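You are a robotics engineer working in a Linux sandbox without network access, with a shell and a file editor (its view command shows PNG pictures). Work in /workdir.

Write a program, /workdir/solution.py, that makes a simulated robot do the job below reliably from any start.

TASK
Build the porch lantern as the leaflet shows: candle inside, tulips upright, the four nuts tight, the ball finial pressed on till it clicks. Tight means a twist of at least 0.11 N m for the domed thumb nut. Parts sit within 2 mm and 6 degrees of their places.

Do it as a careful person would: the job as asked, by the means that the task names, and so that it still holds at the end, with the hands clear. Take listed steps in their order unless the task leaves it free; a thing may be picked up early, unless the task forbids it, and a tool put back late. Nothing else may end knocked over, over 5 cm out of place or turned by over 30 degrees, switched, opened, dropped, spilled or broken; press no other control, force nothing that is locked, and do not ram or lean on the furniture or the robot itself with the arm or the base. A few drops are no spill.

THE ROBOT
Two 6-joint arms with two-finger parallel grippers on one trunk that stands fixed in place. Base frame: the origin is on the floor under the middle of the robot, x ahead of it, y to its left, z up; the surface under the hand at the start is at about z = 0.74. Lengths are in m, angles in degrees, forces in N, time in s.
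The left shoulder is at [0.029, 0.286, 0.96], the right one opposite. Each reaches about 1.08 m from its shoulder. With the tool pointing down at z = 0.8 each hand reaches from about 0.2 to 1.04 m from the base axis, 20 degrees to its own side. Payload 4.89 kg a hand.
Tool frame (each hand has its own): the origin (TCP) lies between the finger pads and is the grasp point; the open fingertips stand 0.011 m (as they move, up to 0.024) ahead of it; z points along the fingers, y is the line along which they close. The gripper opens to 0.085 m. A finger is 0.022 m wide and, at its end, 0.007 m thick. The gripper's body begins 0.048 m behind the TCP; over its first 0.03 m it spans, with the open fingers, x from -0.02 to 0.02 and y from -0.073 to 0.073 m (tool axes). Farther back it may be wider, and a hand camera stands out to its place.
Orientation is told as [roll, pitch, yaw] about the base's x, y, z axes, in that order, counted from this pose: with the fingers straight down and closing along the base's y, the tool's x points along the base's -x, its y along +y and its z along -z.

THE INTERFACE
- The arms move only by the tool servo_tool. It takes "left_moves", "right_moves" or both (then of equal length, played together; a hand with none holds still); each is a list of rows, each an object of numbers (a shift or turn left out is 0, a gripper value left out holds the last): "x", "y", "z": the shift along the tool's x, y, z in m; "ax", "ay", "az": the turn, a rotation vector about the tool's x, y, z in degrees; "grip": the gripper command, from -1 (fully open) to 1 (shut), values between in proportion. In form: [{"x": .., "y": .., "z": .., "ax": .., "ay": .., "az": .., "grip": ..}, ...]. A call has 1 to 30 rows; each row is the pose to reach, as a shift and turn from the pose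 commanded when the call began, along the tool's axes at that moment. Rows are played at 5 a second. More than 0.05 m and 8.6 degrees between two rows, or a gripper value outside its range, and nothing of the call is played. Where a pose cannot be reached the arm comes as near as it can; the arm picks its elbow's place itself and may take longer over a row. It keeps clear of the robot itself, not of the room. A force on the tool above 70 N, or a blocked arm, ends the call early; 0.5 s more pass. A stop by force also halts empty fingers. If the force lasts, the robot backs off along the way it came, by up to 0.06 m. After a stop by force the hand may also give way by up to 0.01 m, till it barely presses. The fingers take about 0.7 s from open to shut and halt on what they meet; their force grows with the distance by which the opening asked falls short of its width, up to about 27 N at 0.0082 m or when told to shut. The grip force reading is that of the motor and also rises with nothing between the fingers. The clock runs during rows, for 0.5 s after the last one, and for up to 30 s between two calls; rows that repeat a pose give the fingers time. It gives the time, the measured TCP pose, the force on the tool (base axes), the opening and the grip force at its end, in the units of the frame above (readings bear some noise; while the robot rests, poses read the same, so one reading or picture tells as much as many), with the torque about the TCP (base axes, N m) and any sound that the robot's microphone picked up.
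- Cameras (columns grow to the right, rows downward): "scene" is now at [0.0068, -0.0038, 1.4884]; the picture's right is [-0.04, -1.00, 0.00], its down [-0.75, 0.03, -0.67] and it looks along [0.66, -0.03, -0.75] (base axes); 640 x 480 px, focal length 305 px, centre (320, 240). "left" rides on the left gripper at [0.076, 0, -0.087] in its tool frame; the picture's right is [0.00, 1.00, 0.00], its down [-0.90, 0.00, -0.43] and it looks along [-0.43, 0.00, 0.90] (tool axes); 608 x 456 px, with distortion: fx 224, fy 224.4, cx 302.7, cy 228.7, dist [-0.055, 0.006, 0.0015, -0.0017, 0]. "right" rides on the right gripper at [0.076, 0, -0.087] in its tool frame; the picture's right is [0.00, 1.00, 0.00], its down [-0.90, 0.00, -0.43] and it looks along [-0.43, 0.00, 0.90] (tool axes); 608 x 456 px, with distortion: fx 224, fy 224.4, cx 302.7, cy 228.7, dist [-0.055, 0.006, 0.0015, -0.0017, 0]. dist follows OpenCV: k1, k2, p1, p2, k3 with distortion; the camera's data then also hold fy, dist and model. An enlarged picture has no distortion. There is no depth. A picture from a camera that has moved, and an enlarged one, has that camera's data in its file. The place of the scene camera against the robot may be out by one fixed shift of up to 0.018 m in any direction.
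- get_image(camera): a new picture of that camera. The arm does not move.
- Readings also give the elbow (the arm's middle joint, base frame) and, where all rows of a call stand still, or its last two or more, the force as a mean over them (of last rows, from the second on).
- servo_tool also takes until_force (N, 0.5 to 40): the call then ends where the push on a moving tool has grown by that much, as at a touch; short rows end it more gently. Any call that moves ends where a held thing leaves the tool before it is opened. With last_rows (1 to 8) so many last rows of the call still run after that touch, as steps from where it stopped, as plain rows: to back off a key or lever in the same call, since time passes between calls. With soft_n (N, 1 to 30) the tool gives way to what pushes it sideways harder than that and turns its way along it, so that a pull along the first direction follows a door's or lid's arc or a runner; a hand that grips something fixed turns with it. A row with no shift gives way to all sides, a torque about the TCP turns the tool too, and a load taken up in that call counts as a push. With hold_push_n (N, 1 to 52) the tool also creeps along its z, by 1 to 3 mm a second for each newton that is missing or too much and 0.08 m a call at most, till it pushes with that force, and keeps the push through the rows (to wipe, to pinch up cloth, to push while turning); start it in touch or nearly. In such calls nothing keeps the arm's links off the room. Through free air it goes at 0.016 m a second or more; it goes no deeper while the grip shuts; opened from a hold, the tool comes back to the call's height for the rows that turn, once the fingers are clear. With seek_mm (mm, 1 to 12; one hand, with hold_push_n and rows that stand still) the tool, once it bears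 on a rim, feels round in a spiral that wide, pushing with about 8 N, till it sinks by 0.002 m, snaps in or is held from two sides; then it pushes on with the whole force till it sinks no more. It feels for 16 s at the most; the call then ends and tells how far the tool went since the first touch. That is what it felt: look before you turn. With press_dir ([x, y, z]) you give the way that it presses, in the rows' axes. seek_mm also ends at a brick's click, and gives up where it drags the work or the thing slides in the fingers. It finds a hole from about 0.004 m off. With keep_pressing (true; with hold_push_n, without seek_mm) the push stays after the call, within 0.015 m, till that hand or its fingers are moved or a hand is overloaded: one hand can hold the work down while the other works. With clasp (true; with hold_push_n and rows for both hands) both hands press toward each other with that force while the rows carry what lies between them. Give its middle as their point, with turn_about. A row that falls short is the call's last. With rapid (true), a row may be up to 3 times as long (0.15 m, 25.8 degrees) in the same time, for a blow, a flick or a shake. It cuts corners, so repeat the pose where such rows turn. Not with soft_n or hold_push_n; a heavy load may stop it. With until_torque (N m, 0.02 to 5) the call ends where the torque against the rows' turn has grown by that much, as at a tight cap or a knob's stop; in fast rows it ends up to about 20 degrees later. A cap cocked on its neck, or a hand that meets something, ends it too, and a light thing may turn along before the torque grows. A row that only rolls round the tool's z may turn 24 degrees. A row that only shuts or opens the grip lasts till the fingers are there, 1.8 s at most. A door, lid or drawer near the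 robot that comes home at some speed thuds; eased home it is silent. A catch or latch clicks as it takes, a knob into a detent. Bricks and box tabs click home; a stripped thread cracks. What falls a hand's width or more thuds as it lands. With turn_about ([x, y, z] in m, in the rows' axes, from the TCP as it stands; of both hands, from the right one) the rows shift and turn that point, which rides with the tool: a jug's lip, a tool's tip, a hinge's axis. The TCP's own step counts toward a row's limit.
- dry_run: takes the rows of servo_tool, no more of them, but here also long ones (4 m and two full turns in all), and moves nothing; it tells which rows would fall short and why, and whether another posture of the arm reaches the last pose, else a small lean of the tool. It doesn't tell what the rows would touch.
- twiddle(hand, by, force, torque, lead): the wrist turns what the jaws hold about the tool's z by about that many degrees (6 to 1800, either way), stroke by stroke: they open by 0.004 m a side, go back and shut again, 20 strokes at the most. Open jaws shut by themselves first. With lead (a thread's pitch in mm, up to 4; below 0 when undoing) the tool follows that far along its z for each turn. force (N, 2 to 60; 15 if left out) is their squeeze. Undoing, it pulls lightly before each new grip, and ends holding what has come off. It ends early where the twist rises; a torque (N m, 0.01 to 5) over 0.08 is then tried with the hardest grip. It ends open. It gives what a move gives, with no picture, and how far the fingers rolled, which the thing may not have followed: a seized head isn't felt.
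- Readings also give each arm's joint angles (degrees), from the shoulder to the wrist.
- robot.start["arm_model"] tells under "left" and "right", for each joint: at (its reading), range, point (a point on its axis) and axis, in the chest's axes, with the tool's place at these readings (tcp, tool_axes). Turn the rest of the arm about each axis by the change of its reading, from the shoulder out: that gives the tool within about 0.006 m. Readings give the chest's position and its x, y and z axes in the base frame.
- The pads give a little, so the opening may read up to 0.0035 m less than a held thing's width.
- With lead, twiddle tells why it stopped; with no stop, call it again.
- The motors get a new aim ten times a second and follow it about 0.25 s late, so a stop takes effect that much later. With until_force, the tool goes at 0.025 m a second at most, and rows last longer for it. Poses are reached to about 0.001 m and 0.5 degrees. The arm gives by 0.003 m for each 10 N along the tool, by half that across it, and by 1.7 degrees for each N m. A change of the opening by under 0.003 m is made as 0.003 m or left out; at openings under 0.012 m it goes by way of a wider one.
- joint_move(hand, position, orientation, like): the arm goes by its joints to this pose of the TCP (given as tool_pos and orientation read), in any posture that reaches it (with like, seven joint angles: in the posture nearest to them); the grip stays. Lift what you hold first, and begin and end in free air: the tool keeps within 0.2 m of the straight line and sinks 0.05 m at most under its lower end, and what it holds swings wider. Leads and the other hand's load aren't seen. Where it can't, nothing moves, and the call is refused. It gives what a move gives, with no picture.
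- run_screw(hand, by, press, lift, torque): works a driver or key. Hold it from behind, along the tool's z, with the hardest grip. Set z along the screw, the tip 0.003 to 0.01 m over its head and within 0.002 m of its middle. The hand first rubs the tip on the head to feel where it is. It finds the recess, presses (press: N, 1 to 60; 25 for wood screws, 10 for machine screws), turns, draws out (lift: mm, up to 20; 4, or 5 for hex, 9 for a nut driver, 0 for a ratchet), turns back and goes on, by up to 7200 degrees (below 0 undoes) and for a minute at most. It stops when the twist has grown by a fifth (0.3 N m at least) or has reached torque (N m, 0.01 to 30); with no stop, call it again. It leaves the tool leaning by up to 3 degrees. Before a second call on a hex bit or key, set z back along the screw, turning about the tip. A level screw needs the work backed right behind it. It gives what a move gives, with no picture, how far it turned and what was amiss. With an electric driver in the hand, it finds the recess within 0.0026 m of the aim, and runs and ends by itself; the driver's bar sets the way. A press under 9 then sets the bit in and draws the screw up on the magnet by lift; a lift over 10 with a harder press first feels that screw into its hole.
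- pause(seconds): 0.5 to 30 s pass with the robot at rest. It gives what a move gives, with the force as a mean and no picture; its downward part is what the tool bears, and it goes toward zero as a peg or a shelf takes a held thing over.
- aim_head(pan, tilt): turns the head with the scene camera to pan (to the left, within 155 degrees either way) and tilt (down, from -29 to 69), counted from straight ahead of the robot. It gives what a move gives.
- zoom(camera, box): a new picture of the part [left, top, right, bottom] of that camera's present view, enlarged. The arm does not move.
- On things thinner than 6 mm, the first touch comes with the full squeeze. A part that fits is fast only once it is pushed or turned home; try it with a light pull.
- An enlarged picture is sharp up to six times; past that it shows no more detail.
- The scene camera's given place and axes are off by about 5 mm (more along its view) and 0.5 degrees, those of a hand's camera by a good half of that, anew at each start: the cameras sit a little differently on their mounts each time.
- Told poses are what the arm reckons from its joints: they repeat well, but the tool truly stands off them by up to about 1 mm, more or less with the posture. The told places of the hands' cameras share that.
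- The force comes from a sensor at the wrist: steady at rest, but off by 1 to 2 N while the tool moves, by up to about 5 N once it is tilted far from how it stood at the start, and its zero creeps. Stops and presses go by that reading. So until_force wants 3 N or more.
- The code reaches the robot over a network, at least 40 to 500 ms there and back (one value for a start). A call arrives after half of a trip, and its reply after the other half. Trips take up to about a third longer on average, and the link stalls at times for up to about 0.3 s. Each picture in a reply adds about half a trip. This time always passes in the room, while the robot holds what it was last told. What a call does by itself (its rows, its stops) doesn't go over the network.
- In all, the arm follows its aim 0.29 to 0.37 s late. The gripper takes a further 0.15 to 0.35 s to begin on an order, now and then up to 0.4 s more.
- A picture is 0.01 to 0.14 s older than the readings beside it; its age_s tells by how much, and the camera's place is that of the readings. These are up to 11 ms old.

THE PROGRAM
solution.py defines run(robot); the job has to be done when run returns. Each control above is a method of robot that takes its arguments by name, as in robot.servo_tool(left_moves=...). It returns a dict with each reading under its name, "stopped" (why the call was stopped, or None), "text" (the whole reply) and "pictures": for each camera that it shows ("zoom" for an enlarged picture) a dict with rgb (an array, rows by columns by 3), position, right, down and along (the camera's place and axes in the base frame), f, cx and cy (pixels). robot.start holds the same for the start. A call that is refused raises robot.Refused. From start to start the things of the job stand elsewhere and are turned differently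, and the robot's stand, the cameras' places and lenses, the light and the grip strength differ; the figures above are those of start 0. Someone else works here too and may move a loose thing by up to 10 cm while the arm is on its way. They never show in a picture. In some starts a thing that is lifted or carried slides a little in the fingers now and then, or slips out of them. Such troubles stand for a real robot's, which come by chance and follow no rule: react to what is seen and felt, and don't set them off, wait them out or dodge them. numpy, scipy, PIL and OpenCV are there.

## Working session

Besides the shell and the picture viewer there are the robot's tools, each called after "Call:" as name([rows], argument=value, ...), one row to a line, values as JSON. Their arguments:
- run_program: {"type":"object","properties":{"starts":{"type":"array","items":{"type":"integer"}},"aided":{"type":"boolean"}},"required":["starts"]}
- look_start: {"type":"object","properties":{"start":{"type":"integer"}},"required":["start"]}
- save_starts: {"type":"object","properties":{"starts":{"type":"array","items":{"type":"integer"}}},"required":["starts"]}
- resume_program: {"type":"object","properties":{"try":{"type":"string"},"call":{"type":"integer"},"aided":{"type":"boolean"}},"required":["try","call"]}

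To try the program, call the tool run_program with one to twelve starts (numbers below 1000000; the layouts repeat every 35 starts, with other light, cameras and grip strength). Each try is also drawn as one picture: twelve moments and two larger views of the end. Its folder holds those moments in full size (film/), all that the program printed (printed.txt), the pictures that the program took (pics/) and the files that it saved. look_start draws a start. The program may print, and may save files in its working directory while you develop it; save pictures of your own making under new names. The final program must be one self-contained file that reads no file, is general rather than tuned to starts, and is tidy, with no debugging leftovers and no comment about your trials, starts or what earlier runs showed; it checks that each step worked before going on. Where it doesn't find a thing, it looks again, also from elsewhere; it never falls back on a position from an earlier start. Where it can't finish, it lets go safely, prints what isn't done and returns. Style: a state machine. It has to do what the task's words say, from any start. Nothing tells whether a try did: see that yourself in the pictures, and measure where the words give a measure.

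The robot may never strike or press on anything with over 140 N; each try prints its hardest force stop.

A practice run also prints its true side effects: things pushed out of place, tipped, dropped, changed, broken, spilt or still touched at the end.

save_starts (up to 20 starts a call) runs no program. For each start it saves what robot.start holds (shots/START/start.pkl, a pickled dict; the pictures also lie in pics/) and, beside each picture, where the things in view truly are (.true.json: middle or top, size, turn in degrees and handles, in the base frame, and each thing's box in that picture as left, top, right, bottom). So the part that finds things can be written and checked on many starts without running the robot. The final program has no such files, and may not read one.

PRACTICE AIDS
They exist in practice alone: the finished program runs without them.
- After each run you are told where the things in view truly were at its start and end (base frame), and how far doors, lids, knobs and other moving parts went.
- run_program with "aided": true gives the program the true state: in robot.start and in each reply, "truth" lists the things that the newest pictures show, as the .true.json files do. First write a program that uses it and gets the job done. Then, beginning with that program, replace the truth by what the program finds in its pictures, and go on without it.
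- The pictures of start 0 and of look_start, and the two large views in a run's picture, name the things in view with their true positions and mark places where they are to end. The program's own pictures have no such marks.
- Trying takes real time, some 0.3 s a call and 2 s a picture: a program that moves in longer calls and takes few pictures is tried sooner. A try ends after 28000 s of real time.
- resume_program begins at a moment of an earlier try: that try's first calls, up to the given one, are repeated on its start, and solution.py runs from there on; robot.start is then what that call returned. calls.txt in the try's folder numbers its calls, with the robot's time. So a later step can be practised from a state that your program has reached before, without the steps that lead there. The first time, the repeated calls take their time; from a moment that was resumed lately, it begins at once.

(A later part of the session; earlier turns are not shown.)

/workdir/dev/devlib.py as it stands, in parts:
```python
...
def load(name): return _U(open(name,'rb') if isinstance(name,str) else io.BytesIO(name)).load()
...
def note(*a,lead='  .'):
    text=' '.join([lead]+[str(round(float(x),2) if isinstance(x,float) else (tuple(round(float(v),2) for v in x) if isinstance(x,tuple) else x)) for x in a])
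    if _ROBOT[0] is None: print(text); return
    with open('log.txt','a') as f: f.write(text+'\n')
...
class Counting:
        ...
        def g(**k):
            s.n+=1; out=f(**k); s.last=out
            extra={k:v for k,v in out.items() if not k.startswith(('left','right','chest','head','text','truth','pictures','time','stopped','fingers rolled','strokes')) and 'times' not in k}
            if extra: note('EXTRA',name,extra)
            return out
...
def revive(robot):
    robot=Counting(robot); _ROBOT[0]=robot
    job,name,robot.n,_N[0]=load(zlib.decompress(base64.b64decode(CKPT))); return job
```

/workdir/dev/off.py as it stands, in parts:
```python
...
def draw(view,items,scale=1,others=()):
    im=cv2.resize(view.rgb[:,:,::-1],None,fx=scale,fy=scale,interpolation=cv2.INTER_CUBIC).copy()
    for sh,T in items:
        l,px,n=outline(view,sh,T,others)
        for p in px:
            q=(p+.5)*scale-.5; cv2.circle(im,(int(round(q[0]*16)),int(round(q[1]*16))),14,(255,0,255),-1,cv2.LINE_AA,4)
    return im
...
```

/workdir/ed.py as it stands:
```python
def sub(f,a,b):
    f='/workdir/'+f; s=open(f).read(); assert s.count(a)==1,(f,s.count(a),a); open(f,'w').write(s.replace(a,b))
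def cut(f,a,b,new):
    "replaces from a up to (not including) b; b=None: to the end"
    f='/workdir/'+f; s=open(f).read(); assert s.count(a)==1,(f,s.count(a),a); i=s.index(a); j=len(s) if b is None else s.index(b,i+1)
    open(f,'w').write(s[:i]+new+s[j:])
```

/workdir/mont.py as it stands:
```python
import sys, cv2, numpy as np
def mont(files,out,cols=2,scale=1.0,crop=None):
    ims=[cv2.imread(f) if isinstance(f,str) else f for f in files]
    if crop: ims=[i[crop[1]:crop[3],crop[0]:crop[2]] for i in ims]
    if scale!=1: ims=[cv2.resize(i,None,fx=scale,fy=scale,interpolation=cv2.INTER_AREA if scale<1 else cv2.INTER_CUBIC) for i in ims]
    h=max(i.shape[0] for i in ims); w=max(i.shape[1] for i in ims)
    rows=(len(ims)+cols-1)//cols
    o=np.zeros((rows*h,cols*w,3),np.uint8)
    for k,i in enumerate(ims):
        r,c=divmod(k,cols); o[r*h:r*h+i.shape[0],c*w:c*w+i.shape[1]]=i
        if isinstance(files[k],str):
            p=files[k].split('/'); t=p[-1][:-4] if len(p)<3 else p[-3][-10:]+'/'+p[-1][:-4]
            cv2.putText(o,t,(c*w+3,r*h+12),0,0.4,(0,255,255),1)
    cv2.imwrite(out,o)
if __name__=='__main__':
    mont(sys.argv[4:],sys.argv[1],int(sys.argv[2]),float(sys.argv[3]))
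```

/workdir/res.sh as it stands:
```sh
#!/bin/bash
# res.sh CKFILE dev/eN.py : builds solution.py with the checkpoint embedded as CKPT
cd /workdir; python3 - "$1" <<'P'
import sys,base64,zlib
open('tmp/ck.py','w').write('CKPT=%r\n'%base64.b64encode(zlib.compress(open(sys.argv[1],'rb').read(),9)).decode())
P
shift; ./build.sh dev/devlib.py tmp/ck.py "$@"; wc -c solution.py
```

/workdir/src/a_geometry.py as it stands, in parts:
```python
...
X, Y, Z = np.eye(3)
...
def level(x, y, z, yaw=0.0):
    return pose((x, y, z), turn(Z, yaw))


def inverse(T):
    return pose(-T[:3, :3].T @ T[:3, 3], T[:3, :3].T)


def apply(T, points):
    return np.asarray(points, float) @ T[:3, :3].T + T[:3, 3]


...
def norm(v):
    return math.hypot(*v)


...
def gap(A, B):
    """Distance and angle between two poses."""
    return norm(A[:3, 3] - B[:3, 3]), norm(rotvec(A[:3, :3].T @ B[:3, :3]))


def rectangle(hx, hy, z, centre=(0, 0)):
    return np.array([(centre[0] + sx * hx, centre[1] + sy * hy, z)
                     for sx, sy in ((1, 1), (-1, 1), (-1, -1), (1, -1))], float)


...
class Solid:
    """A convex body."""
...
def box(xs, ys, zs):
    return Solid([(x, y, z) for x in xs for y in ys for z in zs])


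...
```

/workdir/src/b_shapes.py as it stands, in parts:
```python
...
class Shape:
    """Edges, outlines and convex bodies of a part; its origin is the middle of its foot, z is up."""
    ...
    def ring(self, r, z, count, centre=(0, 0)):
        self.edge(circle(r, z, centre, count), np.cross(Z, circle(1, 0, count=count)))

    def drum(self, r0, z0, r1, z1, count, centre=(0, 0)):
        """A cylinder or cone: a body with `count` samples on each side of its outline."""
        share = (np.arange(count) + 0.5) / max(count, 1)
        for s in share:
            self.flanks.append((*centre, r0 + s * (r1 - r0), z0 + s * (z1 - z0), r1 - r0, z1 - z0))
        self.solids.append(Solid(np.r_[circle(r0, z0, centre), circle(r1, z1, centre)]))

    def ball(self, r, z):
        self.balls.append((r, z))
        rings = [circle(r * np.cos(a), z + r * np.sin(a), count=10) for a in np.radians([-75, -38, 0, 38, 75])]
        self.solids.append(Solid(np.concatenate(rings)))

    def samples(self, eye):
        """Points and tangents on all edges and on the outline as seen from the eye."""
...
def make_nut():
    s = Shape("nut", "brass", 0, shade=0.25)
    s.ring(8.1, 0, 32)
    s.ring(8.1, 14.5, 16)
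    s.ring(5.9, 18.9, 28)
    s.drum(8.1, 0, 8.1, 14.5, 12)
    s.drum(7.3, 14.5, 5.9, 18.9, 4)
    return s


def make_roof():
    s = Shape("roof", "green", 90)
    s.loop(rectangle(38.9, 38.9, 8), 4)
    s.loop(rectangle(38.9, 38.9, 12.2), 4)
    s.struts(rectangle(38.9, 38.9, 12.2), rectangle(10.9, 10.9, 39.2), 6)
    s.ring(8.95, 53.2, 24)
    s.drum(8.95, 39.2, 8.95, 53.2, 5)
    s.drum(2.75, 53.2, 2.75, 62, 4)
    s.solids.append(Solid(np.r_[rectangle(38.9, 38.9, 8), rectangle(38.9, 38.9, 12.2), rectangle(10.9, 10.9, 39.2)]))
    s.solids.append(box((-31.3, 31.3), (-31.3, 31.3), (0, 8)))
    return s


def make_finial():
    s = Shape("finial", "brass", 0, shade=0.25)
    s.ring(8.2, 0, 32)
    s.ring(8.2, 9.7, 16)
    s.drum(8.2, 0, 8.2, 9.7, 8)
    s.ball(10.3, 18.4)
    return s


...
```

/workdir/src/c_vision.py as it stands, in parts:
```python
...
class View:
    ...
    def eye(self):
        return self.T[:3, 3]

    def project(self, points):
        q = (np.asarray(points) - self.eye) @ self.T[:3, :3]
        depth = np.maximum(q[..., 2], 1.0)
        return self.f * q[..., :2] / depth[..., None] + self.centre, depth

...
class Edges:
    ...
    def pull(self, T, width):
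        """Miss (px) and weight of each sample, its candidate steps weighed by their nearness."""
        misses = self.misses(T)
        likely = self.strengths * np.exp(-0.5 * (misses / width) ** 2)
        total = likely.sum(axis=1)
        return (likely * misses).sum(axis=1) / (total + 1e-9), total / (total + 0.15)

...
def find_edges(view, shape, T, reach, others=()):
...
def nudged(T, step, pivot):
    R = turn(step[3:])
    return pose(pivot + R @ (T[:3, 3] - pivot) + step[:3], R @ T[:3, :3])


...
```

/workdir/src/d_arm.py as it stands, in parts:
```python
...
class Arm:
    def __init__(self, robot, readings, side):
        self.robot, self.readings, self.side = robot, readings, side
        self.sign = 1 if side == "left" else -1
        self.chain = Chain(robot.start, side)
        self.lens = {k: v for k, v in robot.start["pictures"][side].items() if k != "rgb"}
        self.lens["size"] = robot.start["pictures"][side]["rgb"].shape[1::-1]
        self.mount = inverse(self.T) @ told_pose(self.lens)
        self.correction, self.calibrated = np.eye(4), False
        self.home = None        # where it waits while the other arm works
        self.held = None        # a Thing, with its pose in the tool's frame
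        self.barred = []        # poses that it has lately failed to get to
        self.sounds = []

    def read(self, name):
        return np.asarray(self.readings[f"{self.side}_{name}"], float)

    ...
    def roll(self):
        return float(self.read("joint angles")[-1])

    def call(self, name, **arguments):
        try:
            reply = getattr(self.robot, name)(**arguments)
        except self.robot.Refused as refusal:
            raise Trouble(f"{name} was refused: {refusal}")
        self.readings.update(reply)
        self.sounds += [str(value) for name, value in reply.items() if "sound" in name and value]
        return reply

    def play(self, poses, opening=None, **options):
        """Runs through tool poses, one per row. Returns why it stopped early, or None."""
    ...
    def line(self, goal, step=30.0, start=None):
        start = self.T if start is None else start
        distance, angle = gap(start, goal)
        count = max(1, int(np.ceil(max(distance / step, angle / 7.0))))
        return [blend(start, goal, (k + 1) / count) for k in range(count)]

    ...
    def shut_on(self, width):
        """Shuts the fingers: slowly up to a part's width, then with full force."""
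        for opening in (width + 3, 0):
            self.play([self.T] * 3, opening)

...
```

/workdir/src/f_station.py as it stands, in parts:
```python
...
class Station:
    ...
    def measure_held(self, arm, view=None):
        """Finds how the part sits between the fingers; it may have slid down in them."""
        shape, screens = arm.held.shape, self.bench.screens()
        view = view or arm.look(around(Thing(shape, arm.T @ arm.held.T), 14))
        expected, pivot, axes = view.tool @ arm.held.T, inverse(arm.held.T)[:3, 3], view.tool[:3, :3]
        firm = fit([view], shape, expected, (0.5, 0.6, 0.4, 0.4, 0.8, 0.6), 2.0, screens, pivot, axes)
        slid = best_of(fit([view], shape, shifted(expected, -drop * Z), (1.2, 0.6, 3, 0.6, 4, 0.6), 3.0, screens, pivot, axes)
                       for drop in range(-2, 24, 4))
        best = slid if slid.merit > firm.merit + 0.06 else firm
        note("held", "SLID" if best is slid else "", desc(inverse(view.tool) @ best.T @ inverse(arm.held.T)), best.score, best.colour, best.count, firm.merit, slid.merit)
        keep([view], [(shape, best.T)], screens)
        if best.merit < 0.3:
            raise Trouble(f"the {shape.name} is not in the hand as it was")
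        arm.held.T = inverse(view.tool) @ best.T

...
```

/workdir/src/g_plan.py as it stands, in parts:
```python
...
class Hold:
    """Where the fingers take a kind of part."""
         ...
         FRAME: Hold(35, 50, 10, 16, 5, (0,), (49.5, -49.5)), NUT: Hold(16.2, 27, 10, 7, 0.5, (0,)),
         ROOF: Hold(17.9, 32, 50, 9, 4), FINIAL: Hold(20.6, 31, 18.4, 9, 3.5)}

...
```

Call:
resume_program(try="016_start22", call=352, aided=true)

```text
start 22: the program ran to its end; ended at 1173 s after 87 calls; force stops 0; side effects: none; picture: runs/021_start22/film.png
truly, at the start (base frame, m): lantern base middle [0.554, -0.05, 0.828], turned 180.0 degrees; candle holder middle [0.497, -0.33, 0.758], turned 162.0 degrees; battery candle middle [0.42, 0.026, 0.776], turned 110.0 degrees; grooved corner post middle [0.595, 0.08, 0.809], turned -90.0 degrees; tulip panel middle [0.57, -0.2, 0.807], turned -90.0 degrees; grooved corner post middle [0.675, 0.08, 0.809], turned -90.0 degrees; tulip panel middle [0.615, -0.2, 0.807], turned -90.0 degrees; grooved corner post middle [0.595, 0.14, 0.809], turned 0.0 degrees; tulip panel middle [0.66, -0.2, 0.807], turned -90.0 degrees; grooved corner post middle [0.675, 0.14, 0.809], turned 0.0 degrees; tulip panel middle [0.705, -0.2, 0.807], turned -90.0 degrees; lantern top frame middle [0.67, 0.255, 0.766], turned -90.0 degrees; lantern roof middle [0.758, -0.362, 0.779], turned -41.0 degrees; domed thumb nut middle [0.538, -0.245, 0.756], turned -53.0 degrees; domed thumb nut middle [0.669, 0.018, 0.756], turned 45.0 degrees; domed thumb nut middle [0.548, 0.136, 0.756], turned 80.0 degrees
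truly, at the end (base frame, m): lantern base middle [0.554, -0.051, 0.828], turned -180.0 degrees; candle holder middle [0.554, -0.051, 0.776], turned 180.0 degrees; battery candle middle [0.554, -0.05, 0.801], turned 126.0 degrees; grooved corner post middle [0.504, -0.001, 0.827], turned -90.0 degrees; grooved corner post middle [0.605, -0.101, 0.827], turned 90.0 degrees; tulip panel middle [0.555, -0.101, 0.828], turned -180.0 degrees; grooved corner post middle [0.504, -0.1, 0.827], turned 1.0 degrees; tulip panel middle [0.504, -0.05, 0.828], turned -90.0 degrees; lantern top frame middle [0.555, -0.051, 0.892], turned -90.0 degrees; lantern roof middle [0.555, -0.051, 0.92], turned 0.0 degrees; domed thumb nut middle [0.538, -0.245, 0.756], turned -53.0 degrees; domed thumb nut middle [0.669, 0.018, 0.756], turned 45.0 degrees; domed thumb nut middle [0.607, 0.116, 0.756], turned 80.0 degrees; domed thumb nut middle [0.604, -0.101, 0.907], turned -33.0 degrees; ball finial middle [0.555, -0.051, 0.958], turned 15.0 degrees
the lantern is built
```

```bash
cd /workdir; cut -c1-900 runs/021_start22/log.txt | grep -v "verify" | head -120
```

```text
  . EXTRA get_image {'taken': ''}
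  . [{'name': 'domed thumb nut', 'centre': [0.538, -0.245, 0.756], 'size': [0.016, 0.016, 0.021], 'yaw': -53.0, 'tilt': 90, 'foot_top_z': [0.746, 0.767]}, {'name': 'domed thumb nut', 'centre': [0.669, 0.018, 0.756], 'size': [0.016, 0.016, 0.021], 'yaw': 45.0, 'tilt': 90, 'foot_top_z': [0.746, 0.767]}, {'name': 'domed thumb nut', 'centre': [0.607, 0.116, 0.756], 'size': [0.016, 0.016, 0.021], 'yaw': 80.0, 'tilt': 90, 'foot_top_z': [0.746, 0.767]}]
  . 1 [-0.06  0.09  0.12] 0.8 14.7
  . 2 [ 0.02 -0.01  0.13] 2.1 14.7
  . 3 [-0.04 -0.01  0.12] 2.9 15.2
  . 4 [0.06 0.13 0.14] 4.1 15.2
  . 5 [0.05 0.   0.12] 4.9 15.2
  . 6 [ 0.12 -0.03  0.1 ] 6.2 15.2
  . 7 [ 0.04 -0.06  0.17] 6.7 15.2
  . EXTRA get_image {'taken': ''}
  . [{'name': 'domed thumb nut', 'centre': [0.538, -0.245, 0.756], 'size': [0.016, 0.016, 0.021], 'yaw': -53.0, 'tilt': 90, 'foot_top_z': [0.746, 0.767]}, {'name': 'domed thumb nut', 'centre': [0.669, 0.018, 0.756], 'size': [0.016, 0.016, 0.021], 'yaw': 45.0, 'tilt': 90, 'foot_top_z': [0.746, 0.767]}, {'name': 'domed thumb nut', 'centre': [0.607, 0.116, 0.756], 'size': [0.016, 0.016, 0.021], 'yaw': 80.0, 'tilt': 90, 'foot_top_z': [0.746, 0.767]}]
 [367 t=1022 k113] choose nut left
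 [367 t=1022 k113] locate roof right
  . measure roof [ 753.14 -362.16  749.03    8.87    7.1    50.79] 0.67 0.97 169
  . plan fit [  0.    0.   65.4 180.    0.  120. ] [ 766.   -362.34  813.15 -178.21  -11.21  170.06] 13.29
  . measure roof [ 753.19 -362.24  748.94    8.83    7.19   50.75] 0.66 0.97 356
 [373 t=1041 k115] grasp roof right
  . grasp 17.9 17.9 [-0.5  0.9  0.6] [-0.45  0.1   0.17 -0.01  0.19  0.1 ]
  . held  [ 0.07  0.28 -0.18  0.12  0.26  0.06] 0.73 0.97 133 0.73 0.73
 [379 t=1052 k116] carry roof right
 [380 t=1057 k116] align roof right
  . held  [ 0.1   0.16 -0.36  0.08 -0.07  0.01] 0.68 0.98 135 0.68 0.7
  . lantern [ 0.29 -0.13 -0.04 -0.    0.   -0.1 ] 0.88 0.98 337
  . align 1.18 0.52 46.11
 [383 t=1060 k119] insert roof right
  . lower True 1.41 [-0.8  0.6  1.1] [-0.01 -0.12  0.  ]
 [384 t=1063 k119] release roof right
 [386 t=1067 k119] check roof right
  . lantern [ 0.01 -0.12 -0.01  0.    0.   -0.  ] 0.91 0.98 212
  . fitted roof [-0.22 -0.15  1.22  0.21  0.22 -0.17] 0.81 0.98 187 0.81 0.8
# fitted a roof
 [387 t=1067 k121] choose roof right
 [387 t=1067 k121] locate finial right
  . measure finial [ 512.37 -229.33  756.68    0.     83.5  -179.84] 0.76 1.0 70
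  . plan stage [-16.18   0.    29.73 180.   -55.    -0.  ] [ 484.66 -229.41  776.11  180.     28.5  -179.84] -84.65
  . measure finial [ 512.46 -229.32  756.92    0.     83.51  179.71] 0.65 1.0 144
 [391 t=1080 k123] grasp finial right
  . grasp 20.5 20.6 [-0.9  0.5  0.9] [ 0.31 -0.34  0.69  0.06  0.21  0.21]
  . held  [-0.09 -0.3  -0.15 -0.02 -0.28 -0.02] 0.65 0.79 42 0.65 0.69
 [397 t=1090 k124] set_down finial right
  . held SLID [ 1.89  0.03 -3.23 -0.03  1.26 -0.05] 0.81 0.76 38 0.68 0.81
  . down stopped in row 4 (right hand): the force on the tool changed by as much as was asked; the commanded pose now lies on the row's line, as far along as the tool got 4.64 [-0.9  0.9  2.8]
 [403 t=1102 k125] choose finial right
 [403 t=1102 k125] locate finial right
  . measure finial [ 477.41 -306.23  748.53    0.01    0.    180.  ] 0.7 1.0 50
  . plan fit [  0.    0.   33.7 180.    0.   -0. ] [ 477.41 -306.22  782.23 -179.99    0.    180.  ] 14.68
  . measure finial [ 477.45 -306.38  748.62    0.02   -0.02  180.  ] 0.66 1.0 122
 [407 t=1114 k127] grasp finial right
  . grasp 20.5 20.6 [-1.   0.2  0.7] [-0.24 -0.43 -0.28  0.28  0.08 -0.1 ]
  . held SLID [ 1.12 -0.32 -2.4   0.26  0.64  0.  ] 0.78 0.9 62 0.67 0.78
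 [413 t=1125 k128] carry finial right
 [414 t=1130 k128] align finial right
  . held  [ 0.28  0.01  0.14  0.02 -0.43 -0.  ] 0.72 0.91 62 0.72 0.76
  . lantern [-0.05 -0.08 -0.06  0.02 -0.   -0.08] 0.75 0.43 511
  . align 0.5 0.71 28.45
 [418 t=1133 k131] insert finial right
  . lower True 9.87 [-0.4  0.4 -0.6] [-0.05 -0.05 -0.01]
 [419 t=1135 k131] missed finial right
 [420 t=1136 k131] align finial right
  . held  [ 0.02  0.05 -0.18  0.01 -0.02 -0.  ] 0.74 0.9 62 0.74 0.78
  . lantern [ 0.33 -0.06 -0.02  0.01  0.   -0.04] 0.72 0.5 389
  . align 0.3 0.36 8.25
 [425 t=1141 k134] insert finial right
  . lower True 10.05 [-1.3  0.5 -0.1] [-0.07 -0.07 -0.01]
 [426 t=1143 k134] missed finial right
 [427 t=1144 k134] align finial right
  . held  [ 0.09 -0.01 -0.16  0.02  0.14 -0.  ] 0.73 0.87 62 0.73 0.78
  . lantern [-0.13  0.25 -0.04  0.01  0.   -0.02] 0.71 0.49 388
  . align 0.8 0.19 8.41
 [431 t=1147 k137] insert finial right
  . lower True 4.4 [-0.4  0.7  1. ] [-0.09 -0.06 -0.01]
 [432 t=1150 k137] press finial right
  . EXTRA servo_tool {'heard': 'snap'}
  . lower True 3.3 [-1.   0.5 -0.8] [-0.06 -0.12 -0.01]
  . sounds []
  . lower False -3.6 [-0.9  1.  16.6] [-0.03 -0.11 -0.02]
  . sounds []
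  . lower False -12.3 [-1.7  1.  16.8] [-0.07 -0.15 -0.02]
  . sounds []
 [435 t=1164 k137] release finial right
 [437 t=1168 k137] check finial right
  . lantern [ 0.05 -0.02  0.05  0.    0.    0.08] 0.85 0.52 341
  . fitted finial [-0.15  0.15  2.11  0.68  0.1  -0.  ] 0.74 1.0 75 0.74 0.79
# fitted a finial
 [438 t=1168 k139] choose finial right
 [438 t=1168 k139] finish finial right
# the lantern is built
```

```bash
cd /workdir; R=runs/021_start22; python3 mont.py tmp/m.jpg 3 0.9 $R/k121_*.jpg $R/k122_*.jpg $R/k123_*.jpg $R/k124_*.jpg $R/k126_*.jpg $R/k127_*.jpg $R/k128_*.jpg $R/k129_*.jpg $R/k138_*.jpg
```

```text
(no output)
```

View /workdir/tmp/m.jpg

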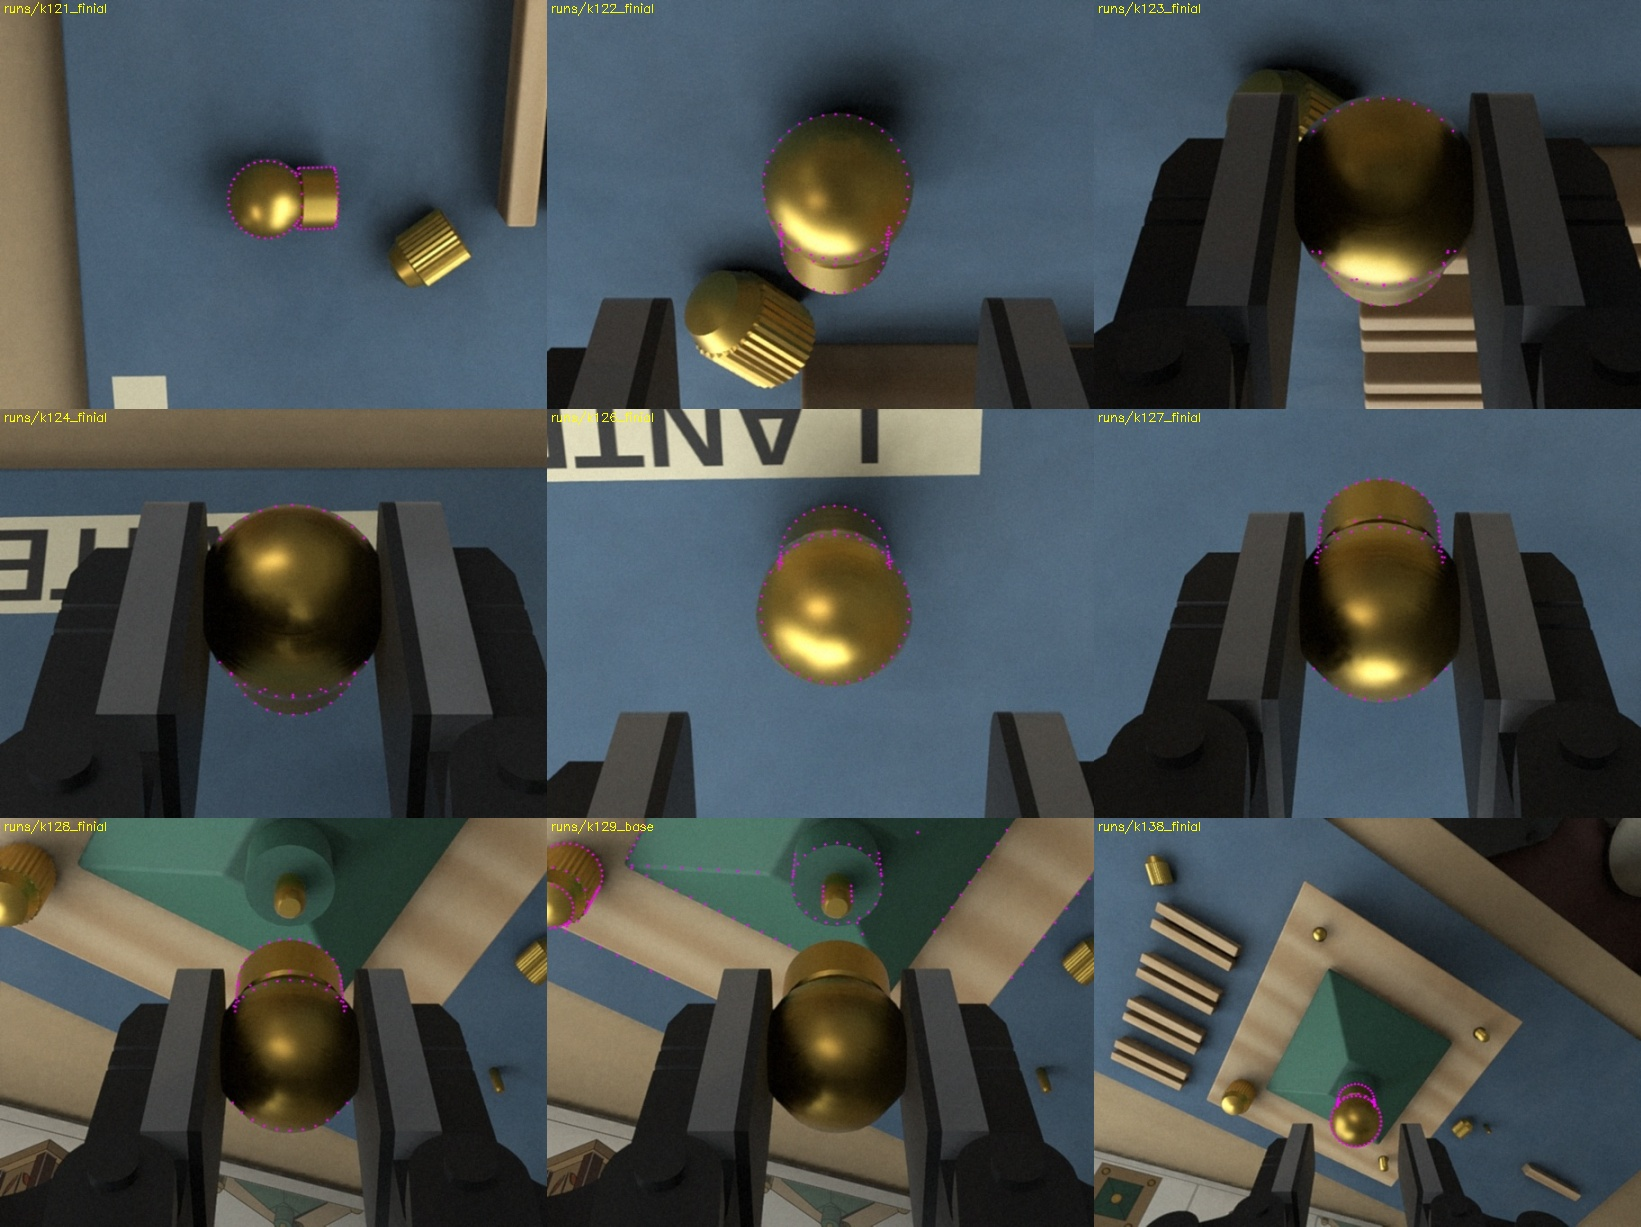

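```bash
cd /workdir; cat dev/dims.py | head -80; python3 - <<'E'
import json
for c in ('scene','left','right'):
    for t in json.load(open(f'/workdir/shots/6/pics/000_{c}.true.json'))['things']:
        if any(k in t['name'] for k in('roof','finial','nut','holder','candle')): print({k:v for k,v in t.items() if k!='box'})
E
```

```text
from off import *
from scipy.optimize import least_squares
import off; off.colour_share=lambda *a:1.
S=pickle.load(open('/workdir/runs/006_start0/shots.pkl','rb'))+[s for s in pickle.load(open('/workdir/runs/005_start0/shots.pkl','rb')) if s['cam']=='left' and s['tag']=='tilt']
C={h:pickle.load(open(f'/workdir/tmp/C0{h}.pkl','rb')) for h in('left','right')}
def views(*tags): return [View(s["pic"],None,C[s["cam"]]) for s in S if s['tag'] in tags]
def refine(V,build,d,T,slack,reach=4):
    keys=list(d); d=dict(d)
    T=fit(V,build(**d),T,slack,reach).T
    for it,w in enumerate((1.5,1.,.7,.5,.4,.3,.25,.25)):
        sh=build(**d); obs=[]
        for v in V:
            e=find_edges(v,sh,T,w*2.5)
            allp=sh.samples(apply(inverse(T),v.eye))[0]
            idx=np.array([np.argmin(np.linalg.norm(allp-p,axis=1)) for p in e.local])
            miss,wt=e.pull(T,max(1,w*e.scale))
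            obs.append((v,idx,e.normals,np.sum(v.project(apply(T,e.local))[0]*e.normals,1)+miss,np.sqrt(wt)/e.scale))
        x0=np.array([d[k] for k in keys])
        def res(x):
            s=build(**dict(zip(keys,x[6:]))); TT=nudged(T,x[:6],T[:3,3]); out=[x[:6]/np.array(slack)*.2,(x[6:]-x0)*.05]
            for v,idx,n,goal,wt in obs:
                P=s.samples(apply(inverse(T),v.eye))[0][idx]
                out.append(wt*(goal-np.sum(v.project(apply(TT,P))[0]*n,1)))
            return np.concatenate(out)
        r=least_squares(res,np.r_[np.zeros(6),x0],max_nfev=3,diff_step=None)
        d=dict(zip(keys,r.x[6:])); T=nudged(T,r.x[:6],T[:3,3])
    f=fit(V,build(**d),T,slack,1)
    print(build.__name__,{k:round(float(v),2) for k,v in d.items()},desc(T),round(f.score,2))
    return [draw(v,[(build(**d),T)]) for v in V[:3]]
def LP(s,c,n):
    for a,b in zip(c,np.roll(c,-1,0)): s.line(a,b,norm(b-a)/n)
def ST(s,l,u,n):
    for a,b in zip(l,u): s.line(a,b,norm(b-a)/n)
def base(h,t,rc,sq,rod,rr,top):
    s=Shape('',"",90); LP(s,rectangle(h,h,0),25); LP(s,rectangle(h,h,t),25); s.ring(rc,t,30); s.solids.append(box((-h,h),(-h,h),(0,t)))
    for c in RODS/50*rod: LP(s,rectangle(sq,sq,t,c),4); s.drum(rr,t,rr,150,14,c); s.ring(1.5,top,8,c)
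    return s
def post(h,L,g,d,r):
    s=Shape('','',0)
    sec=np.array([(h, h), (-h, h), (-h, g), (-d, g), (-d, -g), (-h, -g), (-h, -h),(-g, -h), (-g, -d), (g, -d), (g, -h), (h, -h)])
    LP(s,np.c_[sec,np.full(12,L)],4); LP(s,np.c_[sec,np.zeros(12)],4); s.ring(r,L,16); ST(s,rectangle(h,h,0),rectangle(h,h,L),15); s.solids.append(box((-h,h),(-h,h),(0,L))); return s
def frame(h,i,t,rod,r):
    s=Shape('','',0)
    for z in(0,t):
        for k in(h,i): LP(s,rectangle(k,k,z),20)
    for c in RODS/50*rod: s.ring(r,t,12,c)
    for side in((i,h),(-h,-i)): s.solids+=[box(side,(-h,h),(0,t)),box((-h,h),side,(0,t))]
    return s
def nut(r,k,r1,r2,H):
    s=Shape('','',0,.25); s.ring(r,0,32); s.ring(r,k,32); s.ring(r2,H,32); s.drum(r,0,r,k,12); s.drum(r1,k,r2,H,6); return s
def candle(r,k,r2,H):
    s=Shape('','',0); s.ring(r,0,40); s.ring(r,k,40); s.ring(r2,H,40); s.drum(r,0,r,k,12); s.drum(r,k,r2,H,0); return s
def panel(w,t,H):
    s=Shape('','',0); LP(s,rectangle(w,t,H),12); LP(s,rectangle(w,t,0),12); ST(s,rectangle(w,t,0),rectangle(w,t,H),15); s.solids.append(box((-w,w),(-t,t),(0,H))); return s
def roof(h,z0,z1,k,z2,r,z3,rp,z4,sp):
    s=Shape('','',0); LP(s,rectangle(h,h,z0),20); LP(s,rectangle(h,h,z1),20); ST(s,rectangle(h,h,z1),rectangle(k,k,z2),10); LP(s,rectangle(k,k,z2),6)
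    s.ring(r,z3,30); s.ring(r,z2,30); s.drum(r,z2,r,z3,8); s.drum(rp,z3,rp,z4-1,6); s.ring(1.8,z4,10); LP(s,rectangle(sp,sp,0),12)
    s.solids.append(Solid(np.r_[rectangle(h,h,z0),rectangle(h,h,z1),rectangle(k,k,z2)])); s.solids.append(box((-sp,sp),(-sp,sp),(0,z0))); return s
def holder(r,ri,H,r0):
    s=Shape('','',0,.5); s.ring(r,H,48); s.ring(ri,H,48); s.ring(r0,0,48); s.drum(r,2,r,H,8); s.drum(r0,0,r,2,0); return s
def finial(r,k,R,zc):
    s=Shape('','',0,.25); s.ring(r,0,32); s.ring(r,k,32); s.drum(r,0,r,k,8); s.ball(R,zc); return s
lv=(5,5,8,.1,.1,3); ims=[]
ims+=refine(views('base','tilt'),base,dict(h=67,t=21,rc=22.8,sq=11.7,rod=50,rr=2.5,top=158),level(616,-6,750,87),lv)
ims+=refine(views('post'),post,dict(h=11,L=120,g=3.1,d=6,r=3.2),level(646,190,750,180),lv)
ims+=refine(views('frame'),frame,dict(h=67,i=32,t=10,rod=50,r=3.3),level(721,305,762,0),lv)
ims+=refine(views('nut'),nut,dict(r=7.9,k=16,r1=7.4,r2=5.4,H=21),level(579,288,757.5,151)@pose((0,0,0),turn(Y,90))@pose((0,0,-10.5)),(5,5,5,5,5,10))
mont(ims,'/workdir/tmp/a.png',3,.85); ims=[]
ims+=refine(views('candle'),candle,dict(r=19,k=42,r2=17,H=45),level(509,48,750),lv)
ims+=refine(views('panel'),panel,dict(w=43.5,t=2.5,H=116),level(619,-150,749,90),(5,5,5,2,2,3))
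ims+=refine(views('roof'),roof,dict(h=39,z0=8,z1=12,k=10,z2=38,r=8,z3=52,rp=2.4,z4=63,sp=31),level(633,-362,749,102),lv)
ims+=refine(views('holder'),holder,dict(r=22,ri=20,H=18,r0=21.5),level(537,-294,749),lv)[:1]
V=views('finial'); 
v=V[2]; a=v.on_plane([[330,130],[285,270]],757); print(a); ax=unit(a[1]-a[0]+[0,0,1.5])
ims+=refine(V,finial,dict(r=7,k=9,R=9,zc=16),pose(a[1]-16*ax,swing(Z,ax)),(5,5,5,10,10,10))[:2]
mont(ims,'/workdir/tmp/b.png',3,.85)
ims=[]
{'name': 'candle holder', 'centre': [0.437, -0.304, 0.758], 'size': [0.044, 0.044, 0.018], 'yaw': 147.0, 'tilt': 0, 'foot_top_z': [0.749, 0.767]}
{'name': 'battery candle', 'centre': [0.369, 0.15, 0.78], 'size': [0.038, 0.038, 0.063], 'yaw': 121.0, 'tilt': 0, 'foot_top_z': [0.749, 0.812]}
{'name': 'lantern roof', 'centre': [0.647, -0.226, 0.78], 'size': [0.078, 0.078, 0.063], 'yaw': 24.0, 'tilt': 0, 'foot_top_z': [0.749, 0.812]}
{'name': 'domed thumb nut', 'centre': [0.438, 0.296, 0.756], 'size': [0.016, 0.016, 0.021], 'yaw': -17.0, 'tilt': 90, 'foot_top_z': [0.746, 0.767]}
{'name': 'domed thumb nut', 'centre': [0.647, 0.197, 0.756], 'size': [0.016, 0.016, 0.021], 'yaw': -15.0, 'tilt': 90, 'foot_top_z': [0.746, 0.767]}
{'name': 'domed thumb nut', 'centre': [0.363, 0.21, 0.756], 'size': [0.016, 0.016, 0.021], 'yaw': 174.0, 'tilt': 90, 'foot_top_z': [0.746, 0.767]}
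{'name': 'candle holder', 'centre': [0.437, -0.304, 0.758], 'size': [0.044, 0.044, 0.018], 'yaw': 147.0, 'tilt': 0, 'foot_top_z': [0.749, 0.767]}
{'name': 'battery candle', 'centre': [0.369, 0.15, 0.78], 'size': [0.038, 0.038, 0.063], 'yaw': 121.0, 'tilt': 0, 'foot_top_z': [0.749, 0.812]}
{'name': 'lantern roof', 'centre': [0.647, -0.226, 0.78], 'size': [0.078, 0.078, 0.063], 'yaw': 24.0, 'tilt': 0, 'foot_top_z': [0.749, 0.812]}
{'name': 'domed thumb nut', 'centre': [0.438, 0.296, 0.756], 'size': [0.016, 0.016, 0.021], 'yaw': -17.0, 'tilt': 90, 'foot_top_z': [0.746, 0.767]}
{'name': 'domed thumb nut', 'centre': [0.647, 0.197, 0.756], 'size': [0.016, 0.016, 0.021], 'yaw': -15.0, 'tilt': 90, 'foot_top_z': [0.746, 0.767]}
{'name': 'domed thumb nut', 'centre': [0.363, 0.21, 0.756], 'size': [0.016, 0.016, 0.021], 'yaw': 174.0, 'tilt': 90, 'foot_top_z': [0.746, 0.767]}
{'name': 'candle holder', 'centre': [0.437, -0.304, 0.758], 'size': [0.044, 0.044, 0.018], 'yaw': 147.0, 'tilt': 0, 'foot_top_z': [0.749, 0.767]}
{'name': 'battery candle', 'centre': [0.369, 0.15, 0.78], 'size': [0.038, 0.038, 0.063], 'yaw': 121.0, 'tilt': 0, 'foot_top_z': [0.749, 0.812]}
{'name': 'lantern roof', 'centre': [0.647, -0.226, 0.78], 'size': [0.078, 0.078, 0.063], 'yaw': 24.0, 'tilt': 0, 'foot_top_z': [0.749, 0.812]}
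{'name': 'domed thumb nut', 'centre': [0.438, 0.296, 0.756], 'size': [0.016, 0.016, 0.021], 'yaw': -17.0, 'tilt': 90, 'foot_top_z': [0.746, 0.767]}
{'name': 'domed thumb nut', 'centre': [0.647, 0.197, 0.756], 'size': [0.016, 0.016, 0.021], 'yaw': -15.0, 'tilt': 90, 'foot_top_z': [0.746, 0.767]}
{'name': 'domed thumb nut', 'centre': [0.363, 0.21, 0.756], 'size': [0.016, 0.016, 0.021], 'yaw': 174.0, 'tilt': 90, 'foot_top_z': [0.746, 0.767]}
```

```bash
cd /workdir; cat > dev/dims2.py <<'E'
from off import *
from scipy.optimize import least_squares
def refit(groups,build,d,fixed=()):
    "groups: (list of (view,others,Trel), T, slack): pose in view = Trel@T"
    keys=[k for k in d if k not in fixed]; d=dict(d); T0=[g[1] for g in groups]; X=np.zeros((len(groups),6))
    P=lambda i,x: nudged(T0[i],x,T0[i][:3,3])
    for w in (1.,.7,.5,.4,.3,.25,.25):
        sh=build(**d); obs=[]
        for i,(vs,_,_) in enumerate(groups):
            for v,others,rel in vs:
                T=rel@P(i,X[i]); e=find_edges(v,sh,T,w*2.5,others)
                allp=sh.samples(apply(inverse(T),v.eye))[0]
                idx=np.array([np.argmin(np.linalg.norm(allp-p,axis=1)) for p in e.local])
                miss,wt=e.pull(T,max(1,w*e.scale))
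                obs.append((i,rel,v,idx,e.normals,np.sum(v.project(apply(T,e.local))[0]*e.normals,1)+miss,np.sqrt(wt)/e.scale))
        x0=np.array([d[k] for k in keys]); n=len(groups)*6
        def res(x):
            s=build(**{**d,**dict(zip(keys,x[n:]))}); xs=x[:n].reshape(-1,6)
            out=[(xs/np.array([g[2] for g in groups])*.3).ravel(),(x[n:]-x0)*.05]
            for i,rel,v,idx,nn,goal,wt in obs:
                TT=rel@P(i,xs[i]); Q=s.samples(apply(inverse(TT),v.eye))[0][idx]
                out.append(wt*(goal-np.sum(v.project(apply(TT,Q))[0]*nn,1)))
            return np.concatenate(out)
        r=least_squares(res,np.r_[X.ravel(),x0],max_nfev=3); X=r.x[:n].reshape(-1,6); d.update(zip(keys,r.x[n:]))
    print(build.__name__,{k:round(float(v),2) for k,v in d.items()}); print(X)
    return [draw(v,[(build(**d),rel@P(i,X[i]))],1,o) for i,(vs,_,_) in enumerate(groups) for v,o,rel in vs]
def K(run,n): return load(f'/workdir/runs/{run}/k{n:03d}.pkl')
def G(run,ns,slack):
    ks=[K(run,n) for n in ns]
    return ([(k[0],k[2],np.eye(4)) for k in ks],ks[-1][1][0][1],slack)
def LP(s,c,n):
    for a,b in zip(c,np.roll(c,-1,0)): s.line(a,b,norm(b-a)/n)
def ST(s,l,u,n):
    for a,b in zip(l,u): s.line(a,b,norm(b-a)/n)
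def finial(r,k,R,zc):
    s=Shape('','',0,.25); s.ring(r,0,32); s.ring(r,k,32); s.drum(r,0,r,k,8); s.ball(R,zc); return s
def nut(r,k,r1,r2,H):
    s=Shape('','',0,.25); s.ring(r,0,32); s.ring(r,k,32); s.ring(r2,H,32); s.drum(r,0,r,k,12); s.drum(r1,k,r2,H,6); return s
def roof(h,z0,z1,k,z2,r,z3,rp,z4,sp):
    s=Shape('','',0); LP(s,rectangle(h,h,z0),20); LP(s,rectangle(h,h,z1),20); ST(s,rectangle(h,h,z1),rectangle(k,k,z2),10); LP(s,rectangle(k,k,z2),6)
    s.ring(r,z3,30); s.ring(r,z2,30); s.drum(r,z2,r,z3,8); s.drum(rp,z3,rp,z4-1,6); s.ring(1.8,z4,10); LP(s,rectangle(sp,sp,0),12)
    s.solids.append(Solid(np.r_[rectangle(h,h,z0),rectangle(h,h,z1),rectangle(k,k,z2)])); s.solids.append(box((-sp,sp),(-sp,sp),(0,z0))); return s
if __name__=='__main__':
    R='021_start22'; ims=[]
    ims+=refit([G(R,(121,122),(3,3,1,3,3,3)),G(R,(125,126),(3,3,.3,.1,.1,.1))],finial,dict(r=8.2,k=9,R=10.4,zc=18.4))
    ims+=refit([G(R,(113,114),(3,3,1,3,3,3))],roof,dict(h=38.9,z0=8,z1=12.2,k=10.9,z2=39.2,r=8.95,z3=53.2,rp=2.75,z4=62.5,sp=31.3),('z0',))
    R='019_start22'
    refit([G(R,(117,118),(3,3,1,3,3,3)),G(R,(133,134),(3,3,1,3,3,3)),G(R,(137,138),(3,3,.3,.1,.1,.1)),G(R,(153,154),(3,3,.3,.1,.1,.1))],nut,dict(r=8.1,k=14.5,r1=7.3,r2=5.9,H=18.9))
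    mont(ims,'/workdir/tmp/a.png',3,.9)
E
cd dev; time python3 dims2.py
```

```text
finial {'r': 8.38, 'k': 9.27, 'R': 10.52, 'zc': 18.27}
[[-0.26  0.08  0.21 -0.04  1.24 -0.28]
 [-0.08 -0.01  0.56 -0.03  0.01  0.  ]]
roof {'h': 38.71, 'z0': 8.0, 'z1': 7.9, 'k': 11.01, 'z2': 33.77, 'r': 8.9, 'z3': 49.21, 'rp': 2.95, 'z4': 58.21, 'sp': 31.3}
[[ 0.87 -0.09  4.15 -0.08  0.07  0.05]]
nut {'r': 8.1, 'k': 14.5, 'r1': 7.3, 'r2': 5.9, 'H': 18.9}
[[0. 0. 0. 0. 0. 0.]
 [0. 0. 0. 0. 0. 0.]
 [0. 0. 0. 0. 0. 0.]
 [0. 0. 0. 0. 0. 0.]]
real	0m4.193s
user	0m5.472s
sys	0m0.156s
```

View /workdir/tmp/a.png

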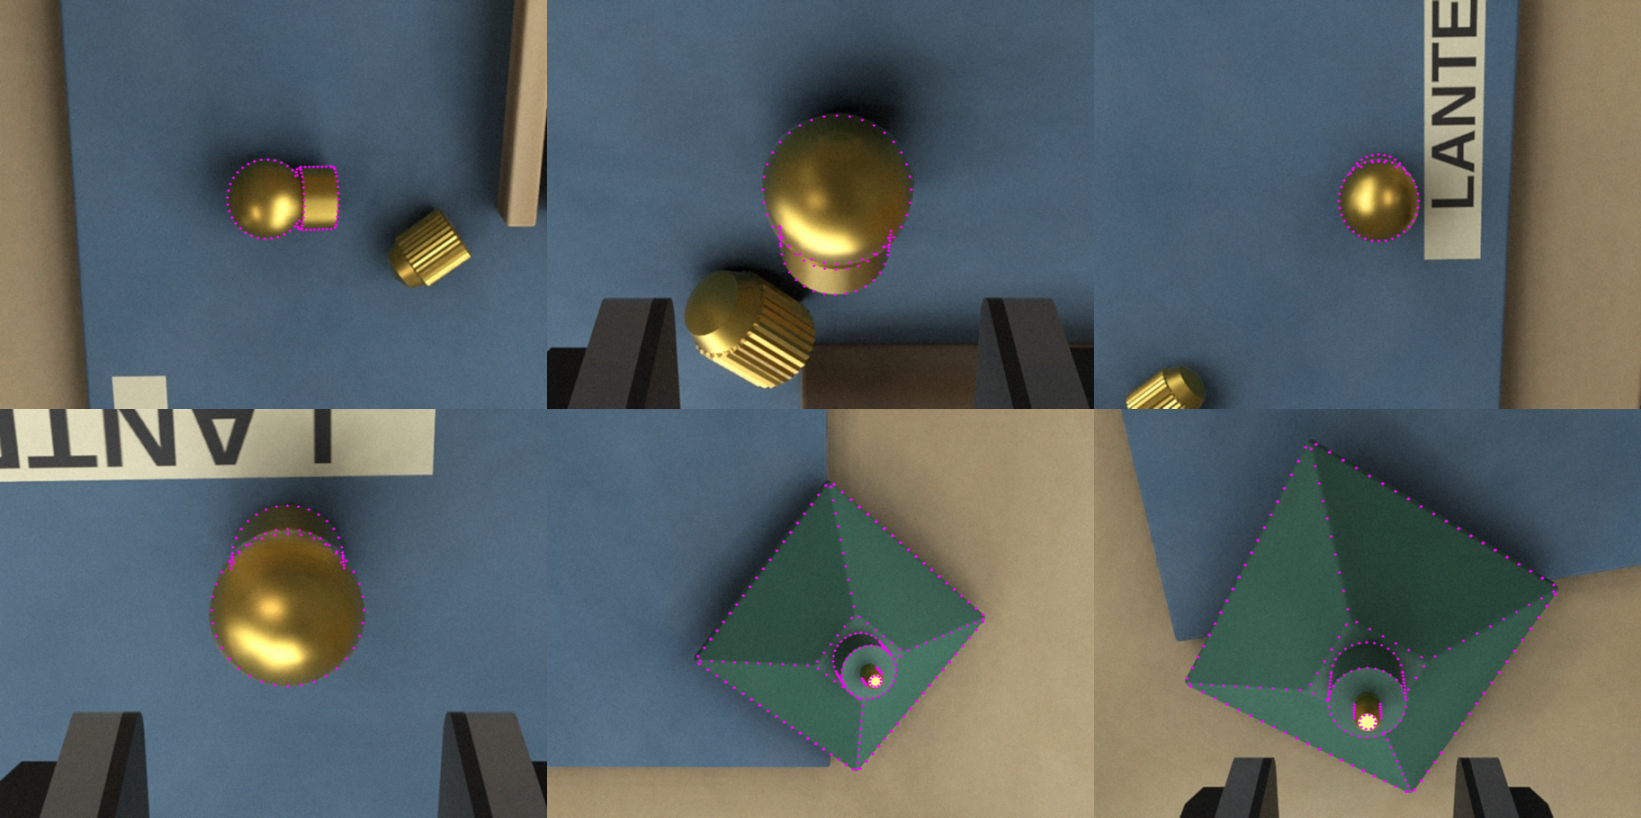

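```bash
cd /workdir; python3 - <<'E'
from ed import *
cut('src/b_shapes.py','''    s.ring(8.2, 0, 32)''','''    return s


def make_mat''','''    s.ring(8.4, 0, 32)
    s.ring(8.4, 9.3, 16)
    s.drum(8.4, 0, 8.4, 9.3, 8)
    s.ball(10.5, 18.5)
''')
sub('src/b_shapes.py','''    s.drum(7.3, 14.5, 5.9, 18.9, 4)
''','''    s.drum(7.3, 14.5, 5.9, 18.9, 4)
    s.drum(5.0, 18.9, 1.0, 20.6, 0)
''')
sub('src/b_shapes.py','s.drum(2.75, 53.2, 2.75, 62, 4)','s.drum(2.9, 53.2, 2.9, 62, 4)')
sub('src/g_plan.py','FINIAL: Hold(20.6, 31, 18.4, 9, 3.5)','FINIAL: Hold(21, 32, 18.5, 9, 3.5)')
sub('src/f_station.py','best = slid if slid.merit > firm.merit + 0.06 else firm','best = slid if slid.merit > firm.merit + (0.06 if slid.T[2, 3] < firm.T[2, 3] else 0.2) else firm')
sub('src/d_arm.py','''        self.sounds += [str(value) for name, value in reply.items() if "sound" in name and value]
''','''        self.heard += str(reply.get("heard", ""))
''')
sub('src/d_arm.py','self.sounds = []','self.heard = ""')
E
cat > dev/e11.py <<'E'
def run(robot):
    job=revive(robot)
    for a in job.station.arms: a.barred=[]; a.heard=''
    a=job.arm
    def yaw():
        r=a.call('zoom',camera=a.side,box=[220,220,390,340])
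        return [(t['name'][-4:],t['yaw'],t['centre'][2]) for t in r['truth'] if ('nut' in t['name'] and t['centre'][2]>.85) or 'base' in t['name'] or 'frame' in t['name']]
    def tw(by,torque,force=15):
        r=a.call("twiddle", hand=a.side, by=by, force=force, torque=torque, lead=.8)
        note('twiddle',torque,r['stopped'],r['fingers rolled'],r['strokes'],r['time'],yaw()); return r['stopped']
    while not tw(1800,.12): pass
    for t in (.14,.16,.16,.2,.24): tw(90,t)
    a.shut_on(16.2); T=a.T; t0=a.read('torque')
    for k in range(1,12):
        a.play([T@level(0,0,0,-3.0*k)]*3); note(-3*k,a.read('torque')-t0,gap(T,a.T)[1],yaw())
    T=a.T
    for k in range(1,22):
        a.play([T@level(0,0,0,2.0*k)]*3); note(2*k,a.read('torque')-t0,gap(T,a.T)[1],yaw())
    for t in (.2,.3,.4): tw(40,t)
E
./res.sh runs/016_start22/ck0346_tighten.pkl dev/e11.py
```

```text
111446 solution.py
```

Call:
resume_program(try="016_start22", call=346, aided=true)

```text
start 22: the program ran to its end; ended at 1146 s after 88 calls; force stops 0; side effects: none; picture: runs/022_start22/film.png
truly, at the start (base frame, m): lantern base middle [0.554, -0.05, 0.828], turned 180.0 degrees; candle holder middle [0.497, -0.33, 0.758], turned 162.0 degrees; battery candle middle [0.42, 0.026, 0.776], turned 110.0 degrees; grooved corner post middle [0.595, 0.08, 0.809], turned -90.0 degrees; tulip panel middle [0.57, -0.2, 0.807], turned -90.0 degrees; grooved corner post middle [0.675, 0.08, 0.809], turned -90.0 degrees; tulip panel middle [0.615, -0.2, 0.807], turned -90.0 degrees; grooved corner post middle [0.595, 0.14, 0.809], turned 0.0 degrees; tulip panel middle [0.66, -0.2, 0.807], turned -90.0 degrees; grooved corner post middle [0.675, 0.14, 0.809], turned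 0.0 degrees; tulip panel middle [0.705, -0.2, 0.807], turned -90.0 degrees; lantern top frame middle [0.67, 0.255, 0.766], turned -90.0 degrees; lantern roof middle [0.758, -0.362, 0.779], turned -41.0 degrees; domed thumb nut middle [0.538, -0.245, 0.756], turned -53.0 degrees; domed thumb nut middle [0.669, 0.018, 0.756], turned 45.0 degrees; domed thumb nut middle [0.548, 0.136, 0.756], turned 80.0 degrees
truly, at the end (base frame, m): lantern base middle [0.555, -0.05, 0.828], turned 175.0 degrees; candle holder middle [0.555, -0.05, 0.776], turned 174.0 degrees; battery candle middle [0.555, -0.049, 0.801], turned 121.0 degrees; grooved corner post middle [0.61, -0.004, 0.827], turned 174.0 degrees; tulip panel middle [0.605, -0.055, 0.828], turned -95.0 degrees; grooved corner post middle [0.51, 0.005, 0.827], turned -95.0 degrees; tulip panel middle [0.559, 0.001, 0.828], turned 175.0 degrees; grooved corner post middle [0.6, -0.104, 0.827], turned 84.0 degrees; tulip panel middle [0.551, -0.099, 0.828], turned 175.0 degrees; grooved corner post middle [0.501, -0.094, 0.827], turned -5.0 degrees; tulip panel middle [0.505, -0.045, 0.828], turned -95.0 degrees; lantern top frame middle [0.555, -0.049, 0.892], turned -95.0 degrees; lantern roof middle [0.76, -0.362, 0.779], turned -40.0 degrees; domed thumb nut middle [0.538, -0.245, 0.756], turned -53.0 degrees; domed thumb nut middle [0.669, 0.018, 0.756], turned 45.0 degrees; domed thumb nut middle [0.607, 0.116, 0.756], turned 80.0 degrees
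```

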